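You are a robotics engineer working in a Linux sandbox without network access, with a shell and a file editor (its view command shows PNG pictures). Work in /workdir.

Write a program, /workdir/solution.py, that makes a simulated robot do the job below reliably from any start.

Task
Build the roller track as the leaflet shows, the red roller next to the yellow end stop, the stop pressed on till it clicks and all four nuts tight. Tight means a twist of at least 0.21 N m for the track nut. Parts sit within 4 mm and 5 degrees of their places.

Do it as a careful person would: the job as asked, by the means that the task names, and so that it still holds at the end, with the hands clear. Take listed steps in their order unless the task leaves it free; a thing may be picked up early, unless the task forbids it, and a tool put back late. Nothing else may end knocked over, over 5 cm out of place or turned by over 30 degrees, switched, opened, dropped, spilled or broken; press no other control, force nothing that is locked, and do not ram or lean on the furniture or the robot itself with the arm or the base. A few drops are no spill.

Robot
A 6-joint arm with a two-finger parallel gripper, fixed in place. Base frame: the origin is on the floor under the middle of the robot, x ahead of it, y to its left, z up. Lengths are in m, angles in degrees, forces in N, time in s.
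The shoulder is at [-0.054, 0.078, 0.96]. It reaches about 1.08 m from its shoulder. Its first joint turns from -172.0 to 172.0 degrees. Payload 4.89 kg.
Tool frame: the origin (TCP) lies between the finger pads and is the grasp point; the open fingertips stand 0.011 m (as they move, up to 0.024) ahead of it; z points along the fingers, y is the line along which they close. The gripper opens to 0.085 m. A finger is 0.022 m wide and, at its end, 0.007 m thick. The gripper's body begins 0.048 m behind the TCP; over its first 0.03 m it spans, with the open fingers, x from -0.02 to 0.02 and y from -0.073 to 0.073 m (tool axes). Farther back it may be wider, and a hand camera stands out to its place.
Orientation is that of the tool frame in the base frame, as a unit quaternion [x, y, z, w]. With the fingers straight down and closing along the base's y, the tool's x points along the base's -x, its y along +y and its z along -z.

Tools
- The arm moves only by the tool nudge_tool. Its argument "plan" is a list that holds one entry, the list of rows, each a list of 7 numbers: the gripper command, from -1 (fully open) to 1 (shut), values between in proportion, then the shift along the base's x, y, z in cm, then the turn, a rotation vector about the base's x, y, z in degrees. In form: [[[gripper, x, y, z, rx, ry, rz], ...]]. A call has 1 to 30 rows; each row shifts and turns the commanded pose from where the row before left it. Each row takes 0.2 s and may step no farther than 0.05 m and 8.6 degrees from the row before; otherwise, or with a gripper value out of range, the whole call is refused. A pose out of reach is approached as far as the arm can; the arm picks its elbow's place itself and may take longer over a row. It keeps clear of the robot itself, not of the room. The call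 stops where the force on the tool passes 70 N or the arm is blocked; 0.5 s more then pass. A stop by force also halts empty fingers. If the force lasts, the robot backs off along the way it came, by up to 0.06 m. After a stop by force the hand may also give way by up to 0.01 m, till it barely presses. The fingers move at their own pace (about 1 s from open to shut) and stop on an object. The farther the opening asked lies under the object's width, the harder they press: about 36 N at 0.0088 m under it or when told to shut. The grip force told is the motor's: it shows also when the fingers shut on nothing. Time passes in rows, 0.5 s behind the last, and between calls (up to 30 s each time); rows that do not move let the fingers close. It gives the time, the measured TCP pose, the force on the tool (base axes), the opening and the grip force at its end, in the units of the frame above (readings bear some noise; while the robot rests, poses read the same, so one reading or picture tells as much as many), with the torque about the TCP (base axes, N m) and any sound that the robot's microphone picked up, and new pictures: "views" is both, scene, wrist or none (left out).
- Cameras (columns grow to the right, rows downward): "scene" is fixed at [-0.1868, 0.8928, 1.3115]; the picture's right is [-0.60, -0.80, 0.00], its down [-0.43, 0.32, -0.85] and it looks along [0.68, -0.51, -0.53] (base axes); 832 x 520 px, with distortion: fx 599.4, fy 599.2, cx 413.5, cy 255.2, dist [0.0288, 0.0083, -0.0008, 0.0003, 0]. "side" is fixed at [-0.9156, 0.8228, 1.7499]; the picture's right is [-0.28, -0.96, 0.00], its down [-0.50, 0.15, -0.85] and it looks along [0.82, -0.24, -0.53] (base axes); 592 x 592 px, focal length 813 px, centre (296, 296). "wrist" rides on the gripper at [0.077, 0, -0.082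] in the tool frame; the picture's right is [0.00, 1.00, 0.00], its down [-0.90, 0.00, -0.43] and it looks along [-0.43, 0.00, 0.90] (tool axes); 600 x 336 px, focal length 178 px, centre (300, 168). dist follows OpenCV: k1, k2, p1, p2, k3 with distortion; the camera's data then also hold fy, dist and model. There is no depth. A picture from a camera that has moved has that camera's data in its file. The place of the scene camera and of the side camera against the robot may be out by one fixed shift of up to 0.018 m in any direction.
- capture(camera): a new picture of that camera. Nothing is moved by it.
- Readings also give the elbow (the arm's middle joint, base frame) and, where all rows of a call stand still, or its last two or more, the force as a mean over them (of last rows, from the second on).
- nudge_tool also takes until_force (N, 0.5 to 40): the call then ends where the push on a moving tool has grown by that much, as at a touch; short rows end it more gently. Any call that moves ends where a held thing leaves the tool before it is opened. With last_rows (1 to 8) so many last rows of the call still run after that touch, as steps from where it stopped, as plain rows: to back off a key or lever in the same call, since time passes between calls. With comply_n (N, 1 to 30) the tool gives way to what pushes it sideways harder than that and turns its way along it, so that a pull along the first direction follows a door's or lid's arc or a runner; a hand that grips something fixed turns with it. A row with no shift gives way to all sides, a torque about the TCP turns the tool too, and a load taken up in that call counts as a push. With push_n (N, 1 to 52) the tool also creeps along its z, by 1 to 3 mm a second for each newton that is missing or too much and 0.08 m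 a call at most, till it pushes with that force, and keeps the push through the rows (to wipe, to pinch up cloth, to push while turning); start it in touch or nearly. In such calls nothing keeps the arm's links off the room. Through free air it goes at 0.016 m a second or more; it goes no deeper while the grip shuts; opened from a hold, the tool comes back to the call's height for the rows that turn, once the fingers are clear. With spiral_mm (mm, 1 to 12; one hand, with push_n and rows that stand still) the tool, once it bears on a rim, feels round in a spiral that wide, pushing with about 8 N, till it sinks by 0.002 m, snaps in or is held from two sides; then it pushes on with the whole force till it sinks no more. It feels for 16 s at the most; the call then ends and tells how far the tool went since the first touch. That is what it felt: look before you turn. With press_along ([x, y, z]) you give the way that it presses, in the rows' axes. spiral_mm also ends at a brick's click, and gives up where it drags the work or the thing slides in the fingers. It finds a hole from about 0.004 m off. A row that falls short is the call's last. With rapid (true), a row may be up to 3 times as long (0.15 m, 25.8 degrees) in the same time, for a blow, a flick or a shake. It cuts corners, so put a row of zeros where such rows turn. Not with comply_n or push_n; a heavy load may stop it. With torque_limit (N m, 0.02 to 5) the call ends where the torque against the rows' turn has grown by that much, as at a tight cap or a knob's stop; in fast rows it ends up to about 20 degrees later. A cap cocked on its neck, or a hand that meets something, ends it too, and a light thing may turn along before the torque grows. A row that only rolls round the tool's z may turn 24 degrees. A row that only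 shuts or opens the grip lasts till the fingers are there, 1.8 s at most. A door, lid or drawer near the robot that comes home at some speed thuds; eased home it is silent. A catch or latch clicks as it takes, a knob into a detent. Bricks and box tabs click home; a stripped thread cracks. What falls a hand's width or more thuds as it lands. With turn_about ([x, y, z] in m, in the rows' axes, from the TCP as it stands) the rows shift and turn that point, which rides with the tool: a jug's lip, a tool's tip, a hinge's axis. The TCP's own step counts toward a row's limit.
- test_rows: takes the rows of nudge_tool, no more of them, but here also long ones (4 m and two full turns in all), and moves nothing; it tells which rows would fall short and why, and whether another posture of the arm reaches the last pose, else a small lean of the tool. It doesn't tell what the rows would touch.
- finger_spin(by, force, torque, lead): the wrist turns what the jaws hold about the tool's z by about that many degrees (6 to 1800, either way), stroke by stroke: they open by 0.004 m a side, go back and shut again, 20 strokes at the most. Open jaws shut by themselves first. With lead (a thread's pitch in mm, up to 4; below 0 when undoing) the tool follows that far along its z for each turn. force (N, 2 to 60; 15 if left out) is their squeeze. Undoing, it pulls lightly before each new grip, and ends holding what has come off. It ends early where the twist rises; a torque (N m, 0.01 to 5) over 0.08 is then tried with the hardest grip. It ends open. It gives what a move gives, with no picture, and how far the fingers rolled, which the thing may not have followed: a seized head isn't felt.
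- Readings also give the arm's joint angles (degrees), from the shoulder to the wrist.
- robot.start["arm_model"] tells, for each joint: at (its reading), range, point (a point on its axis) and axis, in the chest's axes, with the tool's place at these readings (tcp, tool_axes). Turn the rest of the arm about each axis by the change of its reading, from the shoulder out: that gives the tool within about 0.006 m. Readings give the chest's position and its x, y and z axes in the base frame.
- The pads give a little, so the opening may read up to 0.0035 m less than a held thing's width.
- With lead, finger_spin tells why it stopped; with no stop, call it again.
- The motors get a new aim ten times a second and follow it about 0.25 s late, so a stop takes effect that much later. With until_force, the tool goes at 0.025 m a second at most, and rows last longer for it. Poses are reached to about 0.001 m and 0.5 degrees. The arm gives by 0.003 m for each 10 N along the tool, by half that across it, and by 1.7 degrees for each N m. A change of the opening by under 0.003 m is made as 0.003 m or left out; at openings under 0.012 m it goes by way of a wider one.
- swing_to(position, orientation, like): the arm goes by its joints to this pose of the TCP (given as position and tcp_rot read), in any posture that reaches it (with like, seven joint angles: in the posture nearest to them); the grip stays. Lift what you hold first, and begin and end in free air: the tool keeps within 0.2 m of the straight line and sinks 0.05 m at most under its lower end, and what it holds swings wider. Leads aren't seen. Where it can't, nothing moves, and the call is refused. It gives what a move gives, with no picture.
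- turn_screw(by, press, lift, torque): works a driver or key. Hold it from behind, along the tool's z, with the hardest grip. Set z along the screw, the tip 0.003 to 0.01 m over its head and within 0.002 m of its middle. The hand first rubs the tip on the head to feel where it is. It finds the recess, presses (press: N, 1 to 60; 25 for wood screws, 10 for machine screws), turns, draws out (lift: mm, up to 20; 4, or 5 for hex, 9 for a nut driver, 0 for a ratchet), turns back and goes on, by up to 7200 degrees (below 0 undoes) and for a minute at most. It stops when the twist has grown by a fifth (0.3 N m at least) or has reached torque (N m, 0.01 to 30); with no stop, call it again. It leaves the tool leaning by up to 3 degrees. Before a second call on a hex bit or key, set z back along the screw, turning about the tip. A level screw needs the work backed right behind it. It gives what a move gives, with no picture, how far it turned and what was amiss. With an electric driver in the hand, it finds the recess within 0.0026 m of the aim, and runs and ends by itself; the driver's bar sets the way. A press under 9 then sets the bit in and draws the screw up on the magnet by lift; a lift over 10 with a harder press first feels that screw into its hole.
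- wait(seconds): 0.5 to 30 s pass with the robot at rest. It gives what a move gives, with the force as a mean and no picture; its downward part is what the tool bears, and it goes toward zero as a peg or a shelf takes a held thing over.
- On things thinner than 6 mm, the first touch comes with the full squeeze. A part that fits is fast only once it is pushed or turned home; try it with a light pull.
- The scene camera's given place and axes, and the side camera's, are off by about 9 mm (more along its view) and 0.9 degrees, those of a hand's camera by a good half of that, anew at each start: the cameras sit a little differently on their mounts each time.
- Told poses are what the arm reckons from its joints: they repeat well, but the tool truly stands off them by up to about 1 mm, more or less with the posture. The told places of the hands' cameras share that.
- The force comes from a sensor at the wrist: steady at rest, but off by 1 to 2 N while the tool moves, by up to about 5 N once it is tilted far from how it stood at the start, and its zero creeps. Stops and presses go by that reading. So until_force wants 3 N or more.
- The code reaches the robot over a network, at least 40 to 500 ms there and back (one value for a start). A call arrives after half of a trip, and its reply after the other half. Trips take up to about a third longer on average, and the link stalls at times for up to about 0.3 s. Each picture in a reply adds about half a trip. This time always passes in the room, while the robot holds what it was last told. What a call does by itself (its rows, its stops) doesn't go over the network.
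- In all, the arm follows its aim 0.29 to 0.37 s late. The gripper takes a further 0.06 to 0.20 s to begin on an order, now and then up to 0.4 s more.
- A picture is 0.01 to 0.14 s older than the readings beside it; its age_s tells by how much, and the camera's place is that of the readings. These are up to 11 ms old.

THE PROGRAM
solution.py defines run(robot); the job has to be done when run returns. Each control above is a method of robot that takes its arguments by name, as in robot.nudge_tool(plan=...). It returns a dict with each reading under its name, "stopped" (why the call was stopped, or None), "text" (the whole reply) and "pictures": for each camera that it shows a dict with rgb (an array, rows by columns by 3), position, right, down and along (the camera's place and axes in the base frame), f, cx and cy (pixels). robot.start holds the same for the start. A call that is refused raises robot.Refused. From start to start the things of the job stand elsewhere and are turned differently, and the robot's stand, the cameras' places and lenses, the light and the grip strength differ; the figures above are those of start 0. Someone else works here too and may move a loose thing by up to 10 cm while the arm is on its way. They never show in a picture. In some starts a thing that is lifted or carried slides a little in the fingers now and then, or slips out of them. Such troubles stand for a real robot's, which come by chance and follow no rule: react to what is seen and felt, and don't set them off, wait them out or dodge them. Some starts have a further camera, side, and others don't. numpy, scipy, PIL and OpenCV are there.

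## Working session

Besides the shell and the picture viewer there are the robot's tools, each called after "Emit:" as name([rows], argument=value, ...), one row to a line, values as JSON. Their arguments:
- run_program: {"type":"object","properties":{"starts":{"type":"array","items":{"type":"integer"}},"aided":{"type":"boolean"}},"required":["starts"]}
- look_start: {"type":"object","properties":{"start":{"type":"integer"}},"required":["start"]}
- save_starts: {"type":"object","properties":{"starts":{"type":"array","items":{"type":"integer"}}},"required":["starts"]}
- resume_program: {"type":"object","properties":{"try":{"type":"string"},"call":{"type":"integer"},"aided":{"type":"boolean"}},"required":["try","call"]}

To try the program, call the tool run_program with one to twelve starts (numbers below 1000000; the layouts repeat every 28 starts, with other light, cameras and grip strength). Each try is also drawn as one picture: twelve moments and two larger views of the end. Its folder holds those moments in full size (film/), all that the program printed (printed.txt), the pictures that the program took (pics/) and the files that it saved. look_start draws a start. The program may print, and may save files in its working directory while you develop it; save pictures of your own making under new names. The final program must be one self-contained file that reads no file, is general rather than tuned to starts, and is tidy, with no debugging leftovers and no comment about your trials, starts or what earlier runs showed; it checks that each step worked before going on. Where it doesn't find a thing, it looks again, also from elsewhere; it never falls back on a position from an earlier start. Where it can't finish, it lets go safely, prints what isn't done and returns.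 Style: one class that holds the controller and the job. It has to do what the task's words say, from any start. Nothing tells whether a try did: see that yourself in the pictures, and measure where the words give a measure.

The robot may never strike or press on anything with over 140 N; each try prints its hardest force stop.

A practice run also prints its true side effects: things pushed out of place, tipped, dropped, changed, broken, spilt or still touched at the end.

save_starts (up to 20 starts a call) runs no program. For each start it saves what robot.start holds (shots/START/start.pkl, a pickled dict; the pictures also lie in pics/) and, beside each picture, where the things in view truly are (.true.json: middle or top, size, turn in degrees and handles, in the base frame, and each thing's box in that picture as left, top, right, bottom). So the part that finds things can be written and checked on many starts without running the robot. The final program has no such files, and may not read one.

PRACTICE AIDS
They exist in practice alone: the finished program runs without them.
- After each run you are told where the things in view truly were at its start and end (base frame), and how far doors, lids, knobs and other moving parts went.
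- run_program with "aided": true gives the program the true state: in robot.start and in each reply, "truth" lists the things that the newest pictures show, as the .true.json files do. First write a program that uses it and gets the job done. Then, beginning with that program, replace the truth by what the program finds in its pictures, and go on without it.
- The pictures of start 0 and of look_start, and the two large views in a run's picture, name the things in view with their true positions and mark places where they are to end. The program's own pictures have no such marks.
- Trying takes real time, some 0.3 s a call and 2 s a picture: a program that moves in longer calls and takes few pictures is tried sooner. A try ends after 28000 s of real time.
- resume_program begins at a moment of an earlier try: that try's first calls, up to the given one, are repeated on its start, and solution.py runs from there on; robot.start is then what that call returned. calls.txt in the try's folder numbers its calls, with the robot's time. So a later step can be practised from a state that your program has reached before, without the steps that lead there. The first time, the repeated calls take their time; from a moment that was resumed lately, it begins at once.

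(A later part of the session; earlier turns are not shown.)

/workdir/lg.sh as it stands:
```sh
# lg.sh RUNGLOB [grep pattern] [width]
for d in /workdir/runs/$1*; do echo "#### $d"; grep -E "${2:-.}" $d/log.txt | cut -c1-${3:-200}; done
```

```bash
cd /workdir; sh lg.sh 015 '==|TROUBLE|lower|touch|tighten|!!|put_down|holes|plan_pull|DONE|Error' 170 | grep -v "attempt.*roller"
```

```text
#### /workdir/runs/015_start0
== 12 attempt rail 39.2
12 plan_pull [-0.0 -0.0 0.0] []
12 plan_pull [-0.0 -0.0 0.0] []
TROUBLE 34 Fitting a rail: it slipped out of the fingers. ['ch.78', 'ch.78']
== 34 recover  86.2
39 plan_pull [-0.0 -0.0 0.0] []
39 plan_pull [-0.0 -0.0 0.0] []
66 lower False [0.7 -87.8 54.2 -0.0 0.3 0.1] [-0.4 0.3 -2.0] ch.77 ch.77 ch.57 ch1.00 ch1.00 ch1.00 ch1.00 ch1.00
81 lower False [0.1 -87.6 54.3 0.1 0.1 -0.3] [-0.1 -0.3 -2.8] ch1.00 ch1.00 ch.97 ch.97 ch.93 ch.89 ch.96 ch.96
97 lower False [0.6 -88.1 54.0 -0.1 0.1 -0.2] [0.0 -0.1 -2.6] ch1.00 ch1.00 ch.93 ch.96 ch.96 ch.98 ch.93 ch.96
112 lower False [-0.7 -88.5 53.9 -0.2 0.1 0.2] [0.1 -0.4 -2.6] ch.96 ch.96 ch.91 ch.91 ch.91 ch.91 ch.96 ch.96
123 lower False [-0.4 -87.7 57.2 0.1 1.2 -0.1] [-1.5 -2.2 -2.8] ch.52 ch1.00[ 0.1 -0.3 -0.1 0.  1.4] ch1.00 ch1.00
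138 lower False [-0.0 -88.8 54.1 0.2 0.1 -0.1] [0.4 -0.4 -2.2] ch1.00 ch.96 ch.96 ch.97 ch1.00 ch1.00 ch1.00 ch1.00
153 lower False [-0.7 -88.5 53.8 0.4 -0.1 0.1] [0.0 -0.4 -2.6] ch.85 ch.96 ch1.00 ch.96 ch1.00 ch1.00 ch1.00 ch1.00
168 lower False [-0.2 -88.6 54.4 -0.2 0.3 0.1] [0.1 -0.1 -2.4] ch.58 ch1.00[-0.3 -0.3 0.  0.1 1.1] ch.92 ch1.00 ch.96 ch1.00 ch1.00 ch1.00
TROUBLE 169 Fitting a rail: the rail does not go in. 
== 169 recover  327.5
178 put_down [-487.9 -216.3 15.0 125.8 -0.0 0.0] ch1.00 ch1.00
182 plan_pull [-0.0 -0.0 0.0] []
182 plan_pull [-0.0 -0.0 0.0] []
208 lower False [-0.2 -87.9 54.1 0.1 0.2 0.0] [0.7 -0.5 -2.4] ch.77 ch.77 ch.77 ch.77 ch.77 ch.77 ch.77 ch.77
223 lower False [-0.1 -88.4 54.3 -0.1 0.1 -0.0] [0.3 -0.4 -2.5] ch.78 ch.78 ch.78 ch.78 ch.78 ch.78 ch.78 ch.78
238 lower False [0.5 -88.2 54.1 0.1 0.1 -0.1] [0.5 -0.4 -2.6] ch.78 ch.78 ch.96 ch.96 ch1.00 ch.96 ch.96 ch.96
253 lower False [-0.9 -88.0 54.4 0.0 0.1 0.0] [0.2 -0.4 -2.8] ch.97 ch.97 ch.96 ch.96 ch1.00 ch1.00 ch1.00 ch1.00
268 lower False [0.1 -87.7 54.1 0.1 0.1 -0.1] [0.2 -0.3 -2.7] ch1.00 ch1.00 ch.93 ch.95 ch.96 ch.98 ch.98 ch.98
283 lower False [-0.2 -88.8 54.0 0.0 0.1 -0.1] [0.6 -0.3 -3.0] ch.95 ch.98 ch.96 ch.95 ch.95 ch.95 ch.93 ch.93
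298 lower False [0.1 -88.2 54.2 0.5 0.1 0.2] [0.6 -0.4 -2.6] ch.93 ch.93 ch.93 ch.93 ch.93 ch.93 ch.93 ch.93
313 lower False [0.0 -88.2 54.2 -0.3 0.1 0.0] [0.3 0.4 -2.5] ch.93 ch.95 ch.63 ch.96 ch.95 ch.91 ch.93 ch.93
TROUBLE 314 Fitting a rail: the rail does not go in. 
== 314 recover  590.0
323 put_down [248.2 -207.8 15.0 55.5 -0.0 -0.0] ch.91 ch.93
327 plan_pull [-0.0 -0.0 0.0] []
327 plan_pull [-0.0 -0.0 0.0] []
353 lower False [0.4 -88.2 54.1 0.1 0.3 -0.2] [0.5 0.6 -2.5] ch.77 ch.77 ch.56 ch.98 ch1.00 ch1.00 ch.96 ch.96
368 lower False [-0.5 -88.1 54.2 0.1 0.1 -0.1] [0.4 -0.1 -2.6] ch.96 ch.96 ch.91 ch.93 ch.90 ch.93 ch.95 ch.95
383 lower False [0.9 -87.8 53.9 0.0 0.1 0.4] [0.4 0.0 -2.6] ch.93 ch.93 ch.90 ch.93 ch.93 ch.93 ch.93 ch.93
398 lower False [-0.9 -88.6 53.9 -0.1 0.1 0.0] [0.7 0.1 -3.2] ch.93 ch.93 ch.93 ch.98 ch.96 ch.96 ch.96 ch.98
413 lower False [0.5 -87.5 53.9 0.1 0.1 0.0] [0.3 0.2 -2.9] ch1.00 ch1.00 ch1.00 ch1.00 ch1.00 ch1.00 ch1.00 ch1.00
428 lower False [0.0 -89.2 53.9 0.1 0.1 0.2] [0.6 0.2 -3.1] ch1.00 ch1.00 ch.97 ch.97 ch.97 ch.97 ch.97 ch1.00
436 lower False [-0.7 -87.7 71.4 0.9 -0.5 0.1] [0.2 0.4 -3.5] ch.78 ch.77[ 0.2 -0.1 -0.3 -0. -1.7]
447 lower False [0.7 -88.4 57.4 -0.4 1.3 -0.0] [1.0 -0.1 -2.9] ch1.00 ch1.00 ch.67 ch.96
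TROUBLE 448 Fitting a rail: the rail does not go in. 
== 448 recover  829.5
457 put_down [-496.6 -215.5 15.0 126.7 -0.0 -0.0] ch.98 ch.98
461 plan_pull [-0.0 -0.0 0.0] []
461 plan_pull [-0.0 -0.0 0.0] []
487 lower False [0.2 -88.2 54.0 -0.1 0.2 0.1] [-0.0 -0.1 -2.9] ch.67 ch.67 ch.67 ch.78 ch.74 ch.78 ch.66 ch.71
503 lower False [-0.3 -88.7 54.0 0.0 0.0 -0.1] [0.5 0.6 -2.4] ch.66 ch.76 ch.78 ch.78 ch.74 ch.74 ch.75 ch.77
518 lower False [0.5 -88.1 54.3 0.1 0.2 0.2] [0.1 0.6 -2.5] ch.71 ch.78 ch.56 ch.77 ch.66 ch.77 ch.66 ch.67
533 lower False [-0.7 -87.8 54.4 0.1 0.2 -0.3] [1.4 0.4 -2.7] ch.67 ch.68 ch.77 ch.77 ch.78 ch.78 ch.66 ch.78
549 lower False [0.5 -87.9 53.8 0.1 -0.1 0.1] [0.3 0.5 -2.7] ch1.00 ch1.00 ch.96 ch.96 ch.96 ch.96 ch.96 ch.96
564 lower False [-0.3 -88.8 54.1 0.1 -0.1 -0.1] [1.0 0.2 -2.5] ch.96 ch.96 ch.96 ch.96 ch.86 ch1.00 ch1.00 ch1.00
580 lower False [0.2 -88.5 54.2 0.4 0.1 0.1] [1.2 0.8 -2.4] ch1.00 ch1.00 ch.93 ch.93 ch.93 ch.93 ch.93 ch.96
595 lower False [-0.6 -88.4 53.8 -0.2 -0.0 0.2] [0.7 0.8 -2.6] ch1.00 ch.78 ch1.00 ch.78 ch1.00 ch1.00 ch1.00 ch1.00
TROUBLE 596 Fitting a rail: the rail does not go in. 
== 596 recover  1096.6
605 put_down [247.7 -207.5 15.0 55.8 0.0 0.0] ch.74 ch.74
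609 plan_pull [-0.0 -0.0 0.0] []
609 plan_pull [-0.0 -0.0 0.0] []
635 lower False [-0.2 -87.9 54.0 0.1 0.1 0.1] [0.5 1.1 -2.6] ch.77 ch.77 ch.77 ch.77 ch.78 ch.78 ch.77 ch.78
652 lower False [-0.2 -87.7 53.9 0.1 0.1 0.0] [0.8 0.4 -2.9] ch.77 ch.77 ch.77 ch.77 ch.77 ch.77 ch.77 ch.77
667 lower False [0.6 -88.5 53.8 -0.2 -0.0 -0.1] [0.3 0.8 -2.7] ch.77 ch.77 ch.79 ch.79 ch.77 ch.77 ch.77 ch.77
682 lower False [-1.0 -88.2 54.0 -0.1 0.2 0.0] [1.2 0.5 -2.3] ch.78 ch.78 ch.77 ch.78 ch.78 ch.78 ch.78 ch.78
697 lower False [-0.2 -87.7 54.0 0.1 0.1 -0.0] [-0.4 -1.3 -1.7] ch.72 ch.78 ch.77 ch.77 ch.78 ch.78 ch.77 ch.77
712 lower False [-0.3 -89.5 54.1 0.1 0.1 0.2] [0.5 0.8 -2.8] ch.78 ch.78 ch.77 ch.96 ch.96 ch.96 ch.96 ch.96
728 lower False [-0.2 -88.6 54.0 0.5 0.2 -0.2] [0.6 0.5 -2.2] ch.97 ch.97 ch.93 ch.93 ch.93 ch.93 ch.97 ch.97
743 lower False [0.1 -88.4 54.1 -0.3 0.1 0.0] [0.7 0.8 -2.4] ch.58 ch.93[-0. -0.3 0.  0.1 1.1] ch.79 ch1.00 ch.96 ch.96 ch.89 ch1.00
TROUBLE 744 Fitting a rail: the rail does not go in. 
    j.build(); log("DONE")
    raise RuntimeError(f"a {kind} is not in place")
RuntimeError: a rail is not in place
#### /workdir/runs/015_start11
== 12 attempt rail 40.9
12 plan_pull [-72.0 4.0 0.0] ['nut', 'nut', 'nut', 'stop']
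26 put_down [376.1 -167.8 9.0 144.4 0.0 90.0] ch.91 ch.79
26 plan_pull [-72.0 4.0 0.0] ['nut', 'nut', 'nut']
41 put_down [-239.6 -168.2 8.0 101.2 -0.0 0.0] ch.44 ch.51
41 plan_pull [-72.0 4.0 0.0] ['nut', 'nut']
56 put_down [-264.4 -223.7 8.0 104.1 0.0 0.0] ch.47 ch.49
56 plan_pull [-72.0 4.0 0.0] ['nut']
   !! 64 stopped in row 1: the held thing left the tool; the commanded pose is now the measured one []
TROUBLE 64 Fitting a rail: it slipped out of the fingers. ['si.71']
== 64 recover  138.1
69 plan_pull [-72.0 4.0 0.0] ['nut']
83 put_down [232.2 -199.8 8.0 62.2 0.0 -0.0] ch.50 ch.45
83 plan_pull [-72.0 4.0 0.0] []
83 plan_pull [-72.0 4.0 0.0] []
109 lower True [0.0 -88.2 24.0 -0.2 0.1 -0.0] [-0.0 0.4 -2.2] ch1.00 ch1.00 ch1.00 ch1.00 ch.92 ch.92
== 113 attempt rail 242.3
TROUBLE 115 Fitting a rail: the rail is not where it was seen. ['si.02[-4.7 8.5 -0.3 1.7 0. ]']
== 115 recover  247.5
144 lower True [-0.2 88.6 23.5 -0.1 0.1 -0.1] [0.9 0.5 -1.9] ch.97 ch.97 ch.96 ch.96 ch.89 ch.89
163 lower True [-107.4 0.6 31.9 90.0 -0.3 0.1] [0.6 0.0 4.6] ch.82 ch.80
182 lower True [-64.5 -0.2 32.5 89.8 -0.2 -0.2] [0.3 -0.2 0.6] ch.86 ch.93
202 lower True [-21.3 0.7 32.5 90.2 -0.4 0.0] [0.6 0.1 0.3] ch.95 ch.58
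222 lower True [22.3 0.8 32.8 90.0 -0.5 -0.1] [0.8 -0.0 1.1] ch.94 ch.89
242 lower True [64.4 0.1 32.0 89.9 0.0 -0.1] [0.4 -0.3 0.7] ch.77 ch.85[ 3.7 0.4 0.3 0.1 -0. ]
262 lower True [107.3 0.3 32.8 90.2 -0.1 0.2] [0.9 0.3 0.5] ch.93 ch.58[ 1.1 0.5 -0.5 -0.  0. ]
== 265 attempt bar 536.4
290 lower True [0.6 88.4 41.0 -0.2 0.1 -0.1] [1.3 0.3 0.5] ch.79 ch.73 ch.78 ch.66 ch.72 ch.60
296 touch -0.6
299 touch -0.5
== 302 attempt bar 605.0
327 lower True [1.0 -87.7 41.3 0.2 0.2 -0.3] [0.2 -2.1 1.2] ch.63 ch.78[ 0.2 0.4 -0. -0.1 2.1] ch.62 ch.78[-0.2 0.1 0.5 -0. -1.7] ch.67 ch.78
333 touch -0.4
336 touch -0.2
== 339 attempt nut 675.9
   !! 354 stopped in row 3: it sank and bears again, or is held from two sides; the commanded pose is now the measured one []
354 lower True [-135.8 -90.5 58.1 -146.9 -0.2 0.5] [-0.8 0.2 4.4]
1118 tighten [0.01, -0.01, -0.01, -0.02, -0.02, -0.02, -0.02, -0.01, -0.02, -0.02, 0.12, 0.08, 0.17, 0.13, 0.15, 0.16, 0.15, 0.14, 0.08, -0.06, -0.02, 0.05, 0.19, 0.22, 0
== 1120 attempt nut 1696.9
   !! 1134 stopped in row 3: it sank and bears again, or is held from two sides; the commanded pose is now the measured one []
1134 lower True [-136.2 89.1 58.0 147.0 0.0 -0.1] [1.1 -0.0 4.0]
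1348 tighten [-0.01, -0.02, -0.02, -0.02, -0.02, -0.02, -0.01, -0.02, -0.01, -0.02, 0.07, 0.08, 0.11, 0.13, 0.13, 0.13, 0.16, 0.19, 0.22, 0.2, 0.24, 0.23, 0.19, 0.18, 0.1
== 1350 attempt nut 2049.7
   !! 1364 stopped in row 3: it sank and bears again, or is held from two sides; the commanded pose is now the measured one []
1364 lower True [136.8 -89.1 57.7 -33.2 -0.0 -0.2] [-2.0 -1.2 4.7]
2027 tighten [0.01, -0.01, 0.0, 0.0, -0.0, -0.01, 0.01, -0.0, -0.01, 0.0, -0.03, -0.03, -0.1, -0.04, -0.02, 0.02, 0.02, 0.06, 0.11, 0.11, 0.14, 0.17, 0.26, 0.24, 0.21, 0.
== 2029 attempt nut 2958.9
   !! 2043 stopped in row 3: it sank and bears again, or is held from two sides; the commanded pose is now the measured one []
2043 lower True [138.3 88.1 56.9 32.9 0.2 -0.4] [-0.1 -2.7 4.1]
2265 tighten [0.01, 0.01, 0.01, 0.01, 0.01, 0.0, 0.01, 0.02, 0.01, 0.01, 0.04, 0.06, 0.04, 0.04, 0.07, 0.12, 0.15, 0.13, 0.18, 0.21, 0.19, 0.28, 0.24, 0.27, 0.21, 0.22, 0
== 2267 attempt stop 3328.0
   !! 2268 None ['out of reach, approached as far as the arm can: row 6 (row 6: joint 3 at its end (1 is at the shoulder); short by 0.014 m and 7.0 degrees)']
   !! 2269 None ['out of reach, approached as far as the arm can: row 1 (row 1: joint 3 at its end (1 is at the shoulder); short by 0.007 m and 4.0 degrees)']
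TROUBLE 2269 Fitting a stop: the arm did not get where it was sent. 
== 2269 recover  3331.1
   !! 2274 None ['out of reach, approached as far as the arm can: row 5 (row 5: joint 3 at its end (1 is at the shoulder); short by 0.011 m and 7.0 degrees)']
   !! 2275 None ['out of reach, approached as far as the arm can: row 1 (row 1: joint 3 at its end (1 is at the shoulder); short by 0.006 m and 4.0 degrees)']
TROUBLE 2275 Fitting a stop: the arm did not get where it was sent. 
== 2275 recover  3348.3
   !! 2279 None ['out of reach, approached as far as the arm can: row 5 (row 5: joint 3 at its end (1 is at the shoulder); short by 0.01 m and 7.0 degrees)']
   !! 2280 None ['out of reach, approached as far as the arm can: row 1 (row 1: joint 3 at its end (1 is at the shoulder); short by 0.006 m and 4.0 degrees)']
TROUBLE 2280 Fitting a stop: the arm did not get where it was sent. 
== 2280 recover  3364.9
   !! 2284 None ['out of reach, approached as far as the arm can: row 5 (row 5: joint 3 at its end (1 is at the shoulder); short by 0.011 m and 7.0 degrees)']
   !! 2285 None ['out of reach, approached as far as the arm can: row 1 (row 1: joint 3 at its end (1 is at the shoulder); short by 0.006 m and 4.0 degrees)']
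TROUBLE 2285 Fitting a stop: the arm did not get where it was sent. 
== 2285 recover  3381.5
   !! 2289 None ['out of reach, approached as far as the arm can: row 5 (row 5: joint 3 at its end (1 is at the shoulder); short by 0.009 m and 6.0 degrees)']
   !! 2290 None ['out of reach, approached as far as the arm can: row 1 (row 1: joint 3 at its end (1 is at the shoulder); short by 0.006 m and 4.0 degrees)']
TROUBLE 2290 Fitting a stop: the arm did not get where it was sent. 
== 2290 recover  3398.2
   !! 2294 None ['out of reach, approached as far as the arm can: row 5 (row 5: joint 3 at its end (1 is at the shoulder); short by 0.011 m and 7.0 degrees)']
   !! 2295 None ['out of reach, approached as far as the arm can: row 1 (row 1: joint 3 at its end (1 is at the shoulder); short by 0.006 m and 4.0 degrees)']
TROUBLE 2295 Fitting a stop: the arm did not get where it was sent. 
    j.build(); log("DONE")
    raise RuntimeError(f"a {kind} is not in place")
RuntimeError: a stop is not in place
```

```bash
cd /workdir; ls -l --time-style=full-iso runs/015_start*/{solution.py,log.txt,calls.txt,film.png} runs/015_start*/pics/00[02]_wrist.png | awk '{print $7,$9}'; head -12 runs/015_start0/log.txt | cut -c1-220; sed -n '26,36p' runs/015_start0/calls.txt; grep tighten runs/015_start11/log.txt | cut -c1-700
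```

```text
00:00:00.000000000 runs/015_start0/calls.txt
00:00:00.000000000 runs/015_start0/film.png
23:11:49.547470500 runs/015_start0/log.txt
00:00:00.000000000 runs/015_start0/pics/000_wrist.png
00:00:00.000000000 runs/015_start0/pics/002_wrist.png
22:45:25.311808908 runs/015_start0/solution.py
00:00:00.000000000 runs/015_start11/calls.txt
00:00:00.000000000 runs/015_start11/film.png
00:38:42.227047118 runs/015_start11/log.txt
00:00:00.000000000 runs/015_start11/pics/000_wrist.png
00:00:00.000000000 runs/015_start11/pics/002_wrist.png
22:45:25.485378992 runs/015_start11/solution.py
mount [-0.5 1.9 1.2 -0.4 -0.1 -0.1] bed [650.0 454.3 740.0 -43.8 0.0 0.0] miss 0.227 [0.93, 0.68, 0.94, 0.97, 0.97, 0.92, 0.93]
12 survey rail [214 -28 16 93] rail [261 -124 16 89] roller [-297 -87 20 81] roller [-426 -67 20 81] roller [-256 -94 21 81] roller [-468 -60 20 81] roller [-340 -80 20 81] red roller [-383 -72 20 80] bar [435 -95 15 93]
== 12 attempt rail 39.2
12 plan_pull [-0.0 -0.0 0.0] []
12 plan_pull [-0.0 -0.0 0.0] []
19 take rail 20.1 35.6 32.0 [0.1 0.2 -20.9 -0.1 0.1 -0.0] si1.00 ch.98 ch.98
26 settle [-0.4 -87.9 77.6 -0.1 -0.2 0.0] [650.8 454.3 740.1 -43.8] ch.77 ch.77 tr.94 tr.94 ch.79 ch.79 tr.95 tr.95
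TROUBLE 34 Fitting a rail: it slipped out of the fingers. ['ch.78', 'ch.78']
== 34 recover  86.2
39 survey rail [261 -124 16 89] roller [-426 -66 20 81] roller [-297 -87 20 81] roller [-468 -60 20 81] roller [-256 -94 21 81] roller [-340 -80 20 81] red roller [-383 -72 20 80] bar [435 -95 15 93] bar [379 -98 15 93] 
39 plan_pull [-0.0 -0.0 0.0] []
39 plan_pull [-0.0 -0.0 0.0] []
26 70.9 s nudge_tool
27 72.3 s nudge_tool
28 75.8 s nudge_tool
29 77.0 s nudge_tool
30 78.5 s nudge_tool
31 79.9 s nudge_tool
32 83.5 s nudge_tool
33 84.7 s nudge_tool
34 86.2 s nudge_tool
35 87.6 s nudge_tool
36 88.8 s nudge_tool
1118 tighten [0.01, -0.01, -0.01, -0.02, -0.02, -0.02, -0.02, -0.01, -0.02, -0.02, 0.12, 0.08, 0.17, 0.13, 0.15, 0.16, 0.15, 0.14, 0.08, -0.06, -0.02, 0.05, 0.19, 0.22, 0.23, 0.18, 0.24, 0.16, 0.2, -0.01, -0.01, 0.18, 0.22, 0.22, 0.16, 0.14, 0.04, -0.03, -0.09, 0.13, 0.23, 0.23, 0.18, 0.12, 0.06, 0.01, -0.11, 0.11, 0.2, 0.27, -0.02, -0.02, -0.15, 0.05, 0.21, 0.26, 0.21, 0.18, 0.09, 0.02, -0.04, -0.0, 0.13, 0.24, 0.2, 0.23, 0.12, 0.07, -0.04, -0.04, 0.11, -0.03, -0.03, 0.01, -0.06, -0.11, 0.13, 0.27, 0.22, 0.14, 0.12, 0.05, -0.02, -0.08, 0.17, 0.26, 0.25, 0.24, 0.13, 0.14, 0.02, -0.11, -0.02, -0.02, 0.07, 0.1, -0.06, -0.09, 0.15, 0.25, 0.25, 0.2, 0.13, 0.1, -0.02, -0.06, 0.13, 0.21, 0.23, 0.1
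1348 tighten [-0.01, -0.02, -0.02, -0.02, -0.02, -0.02, -0.01, -0.02, -0.01, -0.02, 0.07, 0.08, 0.11, 0.13, 0.13, 0.13, 0.16, 0.19, 0.22, 0.2, 0.24, 0.23, 0.19, 0.18, 0.12, 0.07, 0.0, 0.02, 0.17, 0.0, -0.0, 0.09, 0.01, 0.02, 0.15, 0.24, 0.22, 0.19, 0.17, 0.13, 0.08, -0.03, 0.1, 0.25, 0.3]
2027 tighten [0.01, -0.01, 0.0, 0.0, -0.0, -0.01, 0.01, -0.0, -0.01, 0.0, -0.03, -0.03, -0.1, -0.04, -0.02, 0.02, 0.02, 0.06, 0.11, 0.11, 0.14, 0.17, 0.26, 0.24, 0.21, 0.19, 0.2, 0.16, 0.01, -0.01, -0.0, 0.18, 0.2, 0.13, 0.05, -0.01, -0.12, 0.1, 0.23, 0.2, 0.19, 0.14, 0.04, 0.04, -0.06, 0.03, 0.23, 0.21, 0.25, 0.2, 0.0, 0.01, 0.08, 0.27, 0.26, 0.18, 0.14, 0.06, -0.03, -0.08, 0.15, 0.22, 0.24, 0.2, 0.16, 0.08, 0.02, -0.05, 0.04, 0.23, 0.21, 0.01, 0.01, -0.0, 0.07, 0.22, 0.25, 0.22, 0.2, 0.12, 0.05, -0.02, -0.06, 0.17, 0.25, 0.3, 0.21, 0.17, 0.06, -0.09, -0.02, 0.18, 0.01, 0.01, 0.15, 0.07, -0.07, 0.08, 0.27, 0.26, 0.19, 0.13, 0.05, -0.01, -0.05, 0.11, 0.3, 0.24, 0.18, 0.14, 0.06, -0.01, -0.09
2265 tighten [0.01, 0.01, 0.01, 0.01, 0.01, 0.0, 0.01, 0.02, 0.01, 0.01, 0.04, 0.06, 0.04, 0.04, 0.07, 0.12, 0.15, 0.13, 0.18, 0.21, 0.19, 0.28, 0.24, 0.27, 0.21, 0.22, 0.14, 0.11, 0.02, 0.01, 0.01, 0.22, 0.16, 0.11, 0.08, -0.03, 0.17, 0.26, 0.25, 0.24, 0.18, 0.12, 0.05, -0.03, 0.12, 0.22, 0.31]
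```

View /workdir/runs/015_start11/film.png

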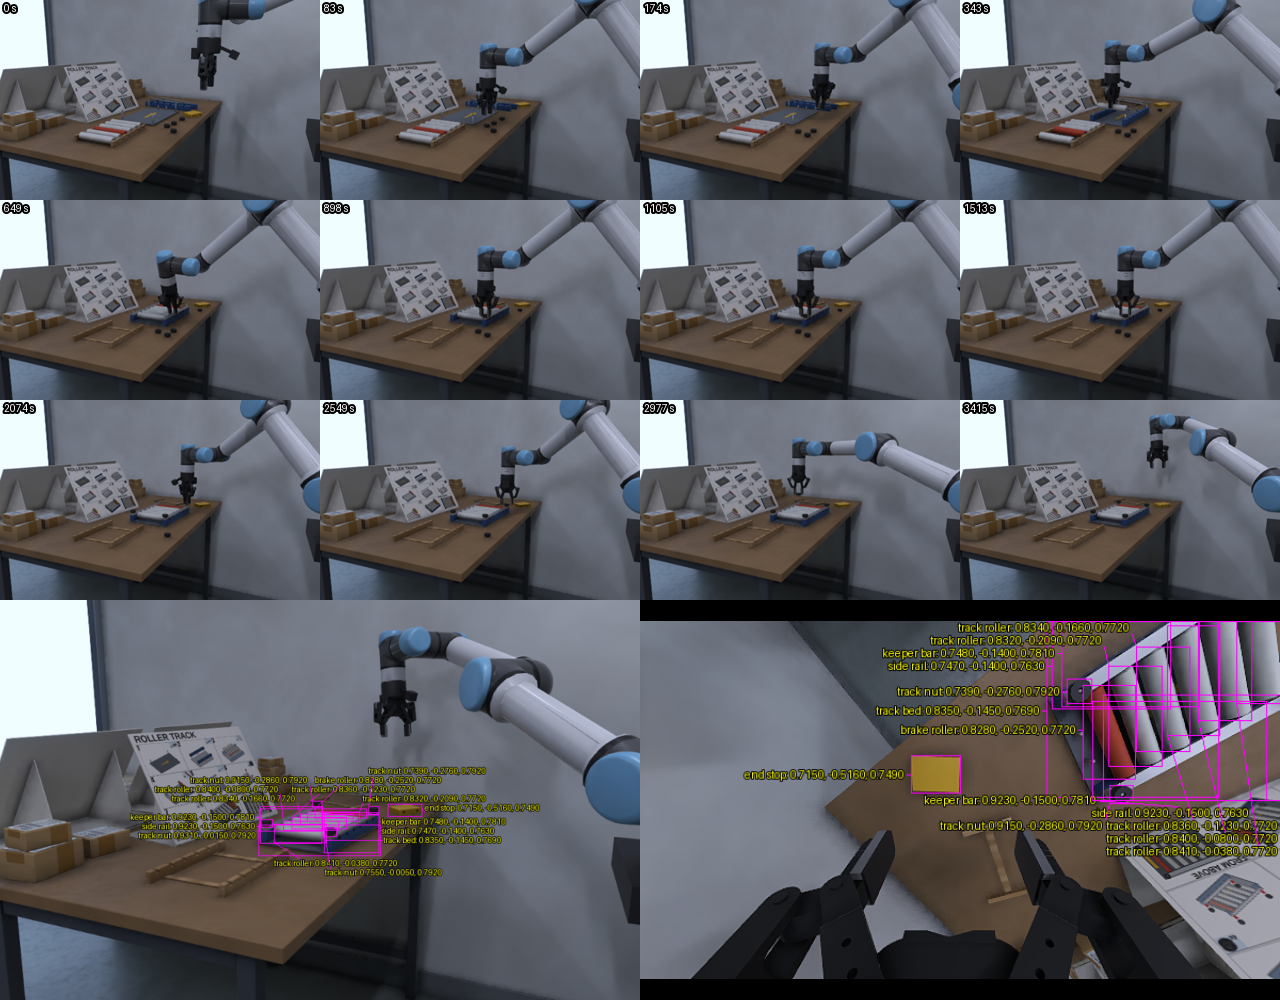

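```bash
cd /workdir && ls && wc -l src/* dev/tail.py && cat mk.sh lg.sh && cat src/a_model.py
```

```text
__pycache__
dev
lg.sh
mk.sh
pics
runs
shots
solution.py
src
start0
v
  225 src/a_model.py
  378 src/b_vision.py
  219 src/c_arm.py
  493 src/d_job.py
   81 dev/tail.py
 1396 total
# mk.sh [RUN CALL [recover]]
cd /workdir; cat src/a_model.py src/b_vision.py src/c_arm.py src/d_job.py dev/tail.py > solution.py
if [ -n "$1" ]; then python - "$@" <<'PY'
import sys,pickle,glob,zlib,base64
d=glob.glob('runs/'+sys.argv[1]+'*')[0];n=int(sys.argv[2]);b=pickle.load(open(d+'/states.pkl','rb'))[n]
s=open('solution.py').read().replace('#RESUME#',f"import zlib, base64\nRESUME = ({n}, zlib.decompress(base64.b64decode({base64.b64encode(zlib.compress(b))!r})), {len(sys.argv)>3})")
open('solution.py','w').write(s);print(d)
PY
fi
python -m py_compile solution.py && wc -l solution.py
# lg.sh RUNGLOB [grep pattern] [width]
for d in /workdir/runs/$1*; do echo "#### $d"; grep -E "${2:-.}" $d/log.txt | cut -c1-${3:-200}; done
"""Build the roller track: rails, rollers, keeper bars, nuts and end stop.

Lengths are in mm and angles in degrees. A pose is a 4 x 4 matrix in the base frame. The bed's
frame lies on the table under its middle, x along the arrow. A part's frame lies in its middle,
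x along its length and z up as it is built in; the fingers close along its y.
"""
from itertools import product
from types import SimpleNamespace

import cv2
import numpy as np
from numpy.linalg import inv, norm
from scipy.optimize import least_squares
from scipy.spatial.transform import Rotation

X, Y, Z = np.eye(3)
DOWN = np.diag([-1.0, 1.0, -1.0, 1.0])
COLOURS = ("grey", "yellow", "blue", "red", "white", "steel", "black")
BED_RGB = np.array([112.0, 114.0, 128.0])
ARROW = np.array([(-60, -8), (18, -8), (18, -23), (61, 0), (18, 23), (18, 8), (-60, 8)], float)
STUD_X, STUD_Y, STUD_TOP = 136, 88, 58
PEG_X, PEG_Y, PEG_TOP = 141, 26, 30
SLOTS = 43 * (np.arange(6) - 2.5)


def pose(point=(0, 0, 0), yaw=0, pitch=0, roll=0):
    matrix = np.eye(4)
    matrix[:3, :3] = Rotation.from_euler("ZYX", [yaw, pitch, roll], degrees=True).as_matrix()
    matrix[:3, 3] = point
    return matrix


def twist(step):
    """The pose made of a shift and a rotation vector."""
    matrix = np.eye(4)
    matrix[:3, :3] = Rotation.from_rotvec(step[3:], degrees=True).as_matrix()
    matrix[:3, 3] = step[:3]
    return matrix


def apply(matrix, points):
    return np.asarray(points, float) @ matrix[:3, :3].T + matrix[:3, 3]


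def turn_between(start, end):
    return Rotation.from_matrix(end[:3, :3] @ start[:3, :3].T).as_rotvec(degrees=True)


def blend(start, end, share):
    place = twist(np.r_[0, 0, 0, share * turn_between(start, end)]) @ start
    place[:3, 3] = (start + share * (end - start))[:3, 3]
    return place


def bearing(vector):
    return np.degrees(np.arctan2(vector[1], vector[0]))


def toward(angle):
    return np.array([np.cos(np.radians(angle)), np.sin(np.radians(angle)), 0.0])


def wrap(angle):
    return (angle + 180) % 360 - 180


def ramp(value, zero, one):
    return np.clip((value - zero) / (one - zero), 0, 1)


def fingertip(opening):
    """How far the fingertips stand ahead of the TCP; they swing on 57 mm links."""
    return np.sqrt(57.15 ** 2 - (opening / 2 - 5.7) ** 2) - 32.7


def corners(low, high):
    return np.array(list(product(*zip(low, high))), float)


def edge_rows(points, first, second, first_width, second_width, colour):
    """Points on an edge, each with the normals and the widths of the two faces that meet there."""
    rows = np.zeros((len(points), 12))
    rows[:, :3], rows[:, 3:6], rows[:, 6:9] = points, first, second
    rows[:, 9:] = first_width, second_width, COLOURS.index(colour)
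    return rows


def line_edge(start, end, *faces):
    count = int(max(4, norm(np.subtract(end, start)) / 7))
    return edge_rows(np.linspace(start, end, count + 2)[1:-1], *faces)


def ring_edge(centre, axis, radius, depth, colour, hole=False):
    angles = np.linspace(0, 2 * np.pi, 12 if hole else 24, endpoint=False)[:, None]
    radial = np.cos(angles) * Y + np.sin(angles) * np.cross(axis, Y)
    return edge_rows(centre + radius * radial, axis, -radial if hole else radial,
                     6 if hole else radius, depth, colour)


def box_edges(size, colour, centre=(0, 0, 0)):
    axes, rows = np.eye(3), []
    for k, a, b in product(range(3), (-1, 1), (-1, 1)):
        i, j = (k + 1) % 3, (k + 2) % 3
        middle = centre + (a * axes[i] + b * axes[j]) * size / 2
        half = axes[k] * size / 2
        rows.append(line_edge(middle - half, middle + half, a * axes[i], b * axes[j],
                              size[j], size[i], colour))
    return np.vstack(rows)


def make_shapes():
    """For each kind of part: its size, colour and edges, its axis if it is round, and the
    ways it can rest, each as the height of its middle, its pitch and its roll."""
    shapes = {}

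    def add(kind, size, colour, edges, rests, axis=None):
        shapes[kind] = SimpleNamespace(size=np.array(size, float), colour=colour,
                                       edges=np.vstack(edges), rests=rests, axis=axis)

    def holes(height, colour):
        return [ring_edge((x, 0, height), Z, 3.6, 0, colour, True) for x in (-STUD_X, STUD_X)]

    arrow = []
    for start, end in zip(ARROW, np.roll(ARROW, -1, axis=0)):
        outward = toward(bearing(end - start) - 90)
        arrow.append(line_edge([*start, 8], [*end, 8], Z, outward, 16, 0, "yellow"))
    add("bed", (310, 200, 16), "grey", [box_edges((310, 200, 8), "grey", 4 * Z), *arrow], [])

    rail = box_edges((300, 20, 30), "blue")
    in_slot = (abs(rail[:, :1] - SLOTS).min(axis=1) < 8) & (rail[:, 2] > 14)
    lips = []
    for x, side in product(SLOTS, (X, -X)):
        lip, foot = x * X + 6.5 * side + 15 * Z, x * X + 4.5 * side + 13 * Z
        lips += [line_edge(lip - 10 * Y, lip + 10 * Y, side + 0.2 * Z, -side, 30, 0, "blue"),
                 line_edge(foot - 10 * Y, foot + 10 * Y, -side, Z, 8, 0, "blue")]
    add("rail", (300, 20, 30), "blue", [rail[~in_slot], *lips, *holes(15, "blue")], [(15, 0, 0)])
    add("bar", (300, 20, 6), "steel", [box_edges((300, 20, 6), "steel"), *holes(3, "steel")],
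        [(15, 0, 0)])
    for kind, colour in (("roller", "white"), ("red roller", "red")):
        ends = [ring_edge(77 * axis, axis, 12.5, 154, colour) for axis in (X, -X)]
        add(kind, (154, 28, 28), colour, ends, [(20, 0, 0)], X)
    faces = [ring_edge(8 * axis, axis, radius, depth, "black", not depth)
             for axis in (Z, -Z) for radius, depth in ((13.7, 16), (3.5, 0))]
    add("nut", (27.6, 27.6, 16), "black", faces, [(8, 0, 0)], Z)
    add("stop", (84, 18, 62), "yellow", [box_edges((84, 18, 62), "yellow")],
        [(9, 0, 90), (42, 90, 0), (31, 0, 0)])
    shapes["pin"] = SimpleNamespace(size=np.array([8.0, 8.0, 60.0]), axis=Z)
    return shapes


SHAPES = make_shapes()
STUDS = list(product((-STUD_X, STUD_X), (-STUD_Y, STUD_Y)))
PINS = ([pose((x, y, STUD_TOP - 30)) for x, y in STUDS]
        + [pose((PEG_X, y, PEG_TOP - 30)) for y in (-PEG_Y, PEG_Y)])

# For each kind of part: how many there are; how far under its top and how far from its middle the
# fingertips may take it; and how high over its seat it meets the track, can catch on a stud's
# tip or shoulder, and may be let go.
HANDLING = {
    kind: SimpleNamespace(count=count, depths=depths, offsets=offsets,
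                          entry=entry, catches=catches, slack=slack)
    for kind, count, depths, offsets, entry, catches, slack in (
        ("rail", 2, (18, 12), (0, 25), 50, (50, 37), 4),
        ("roller", 5, (22,), (0, 20), 20, (), 4),
        ("red roller", 1, (22,), (0, 20), 20, (), 4),
        ("bar", 2, (6,), (43, 86), 20, (20, 7), 13),
        ("nut", 4, (11,), (0,), 14, (), 10),
        ("stop", 1, (19,), (0, 18), 22, (22,), 6))}


def distances(points, parts):
    """How far each point is from the nearest of parts, given as (kind, pose); below 0 inside."""
    least = np.full(len(points), np.inf)
    for kind, place in parts:
        shape, local = SHAPES[kind], abs(apply(inv(place), points))
        over = local - shape.size / 2
        if shape.axis is not None:
            radial = norm(local * (1 - shape.axis), axis=1) - shape.size[1] / 2
            over = np.c_[over @ shape.axis, radial]
        least = np.minimum(least, norm(over.clip(0), axis=1) + over.max(1).clip(max=0))
    return least


def gap(points, parts):
    return distances(points, parts).min()


def lattice(box, count):
    """Points on the lines between a box's corners."""
    first, second = np.triu_indices(len(box), 1)
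    return np.linspace(box[first], box[second], count).reshape(-1, 3)


def bulk(kind, place):
    half = SHAPES[kind].size / 2
    return apply(place, lattice(corners(-half, half), 12))


def footing(kind, place):
    """A part's frame as it lies, with z upward and y its narrow way across; its size in those
    axes; and which of its own axes is upright."""
    size, up = SHAPES[kind].size, np.argmax(abs(place[2, :3]))
    along, across = sorted({0, 1, 2} - {up}, key=lambda axis: -size[axis])
    frame = place.copy()
    frame[:3, 0], frame[:3, 2] = place[:3, along], place[:3, up] * np.sign(place[2, up])
    frame[:3, 1] = np.cross(frame[:3, 2], frame[:3, 0])
    return frame, size[[along, across, up]], up


def squared(place, axis):
    """The pose, turned about its own origin till its nearest axis lies along the given one."""
    shares = axis @ place[:3, :3]
    nearest = np.argmax(abs(shares))
    turn = np.cross(place[:3, nearest] * np.sign(shares[nearest]), axis)
    turn *= np.degrees(np.arcsin(min(norm(turn), 1))) / (norm(turn) + 1e-12)
    result = twist(np.r_[0, 0, 0, turn]) @ place
    result[:3, 3] = place[:3, 3]
    return result


def centred(grip):
    """A part's pose in the tool frame, as the flat fingers force it to be."""
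    result = squared(grip, Y)
    result[1, 3] = 0
    return result
```

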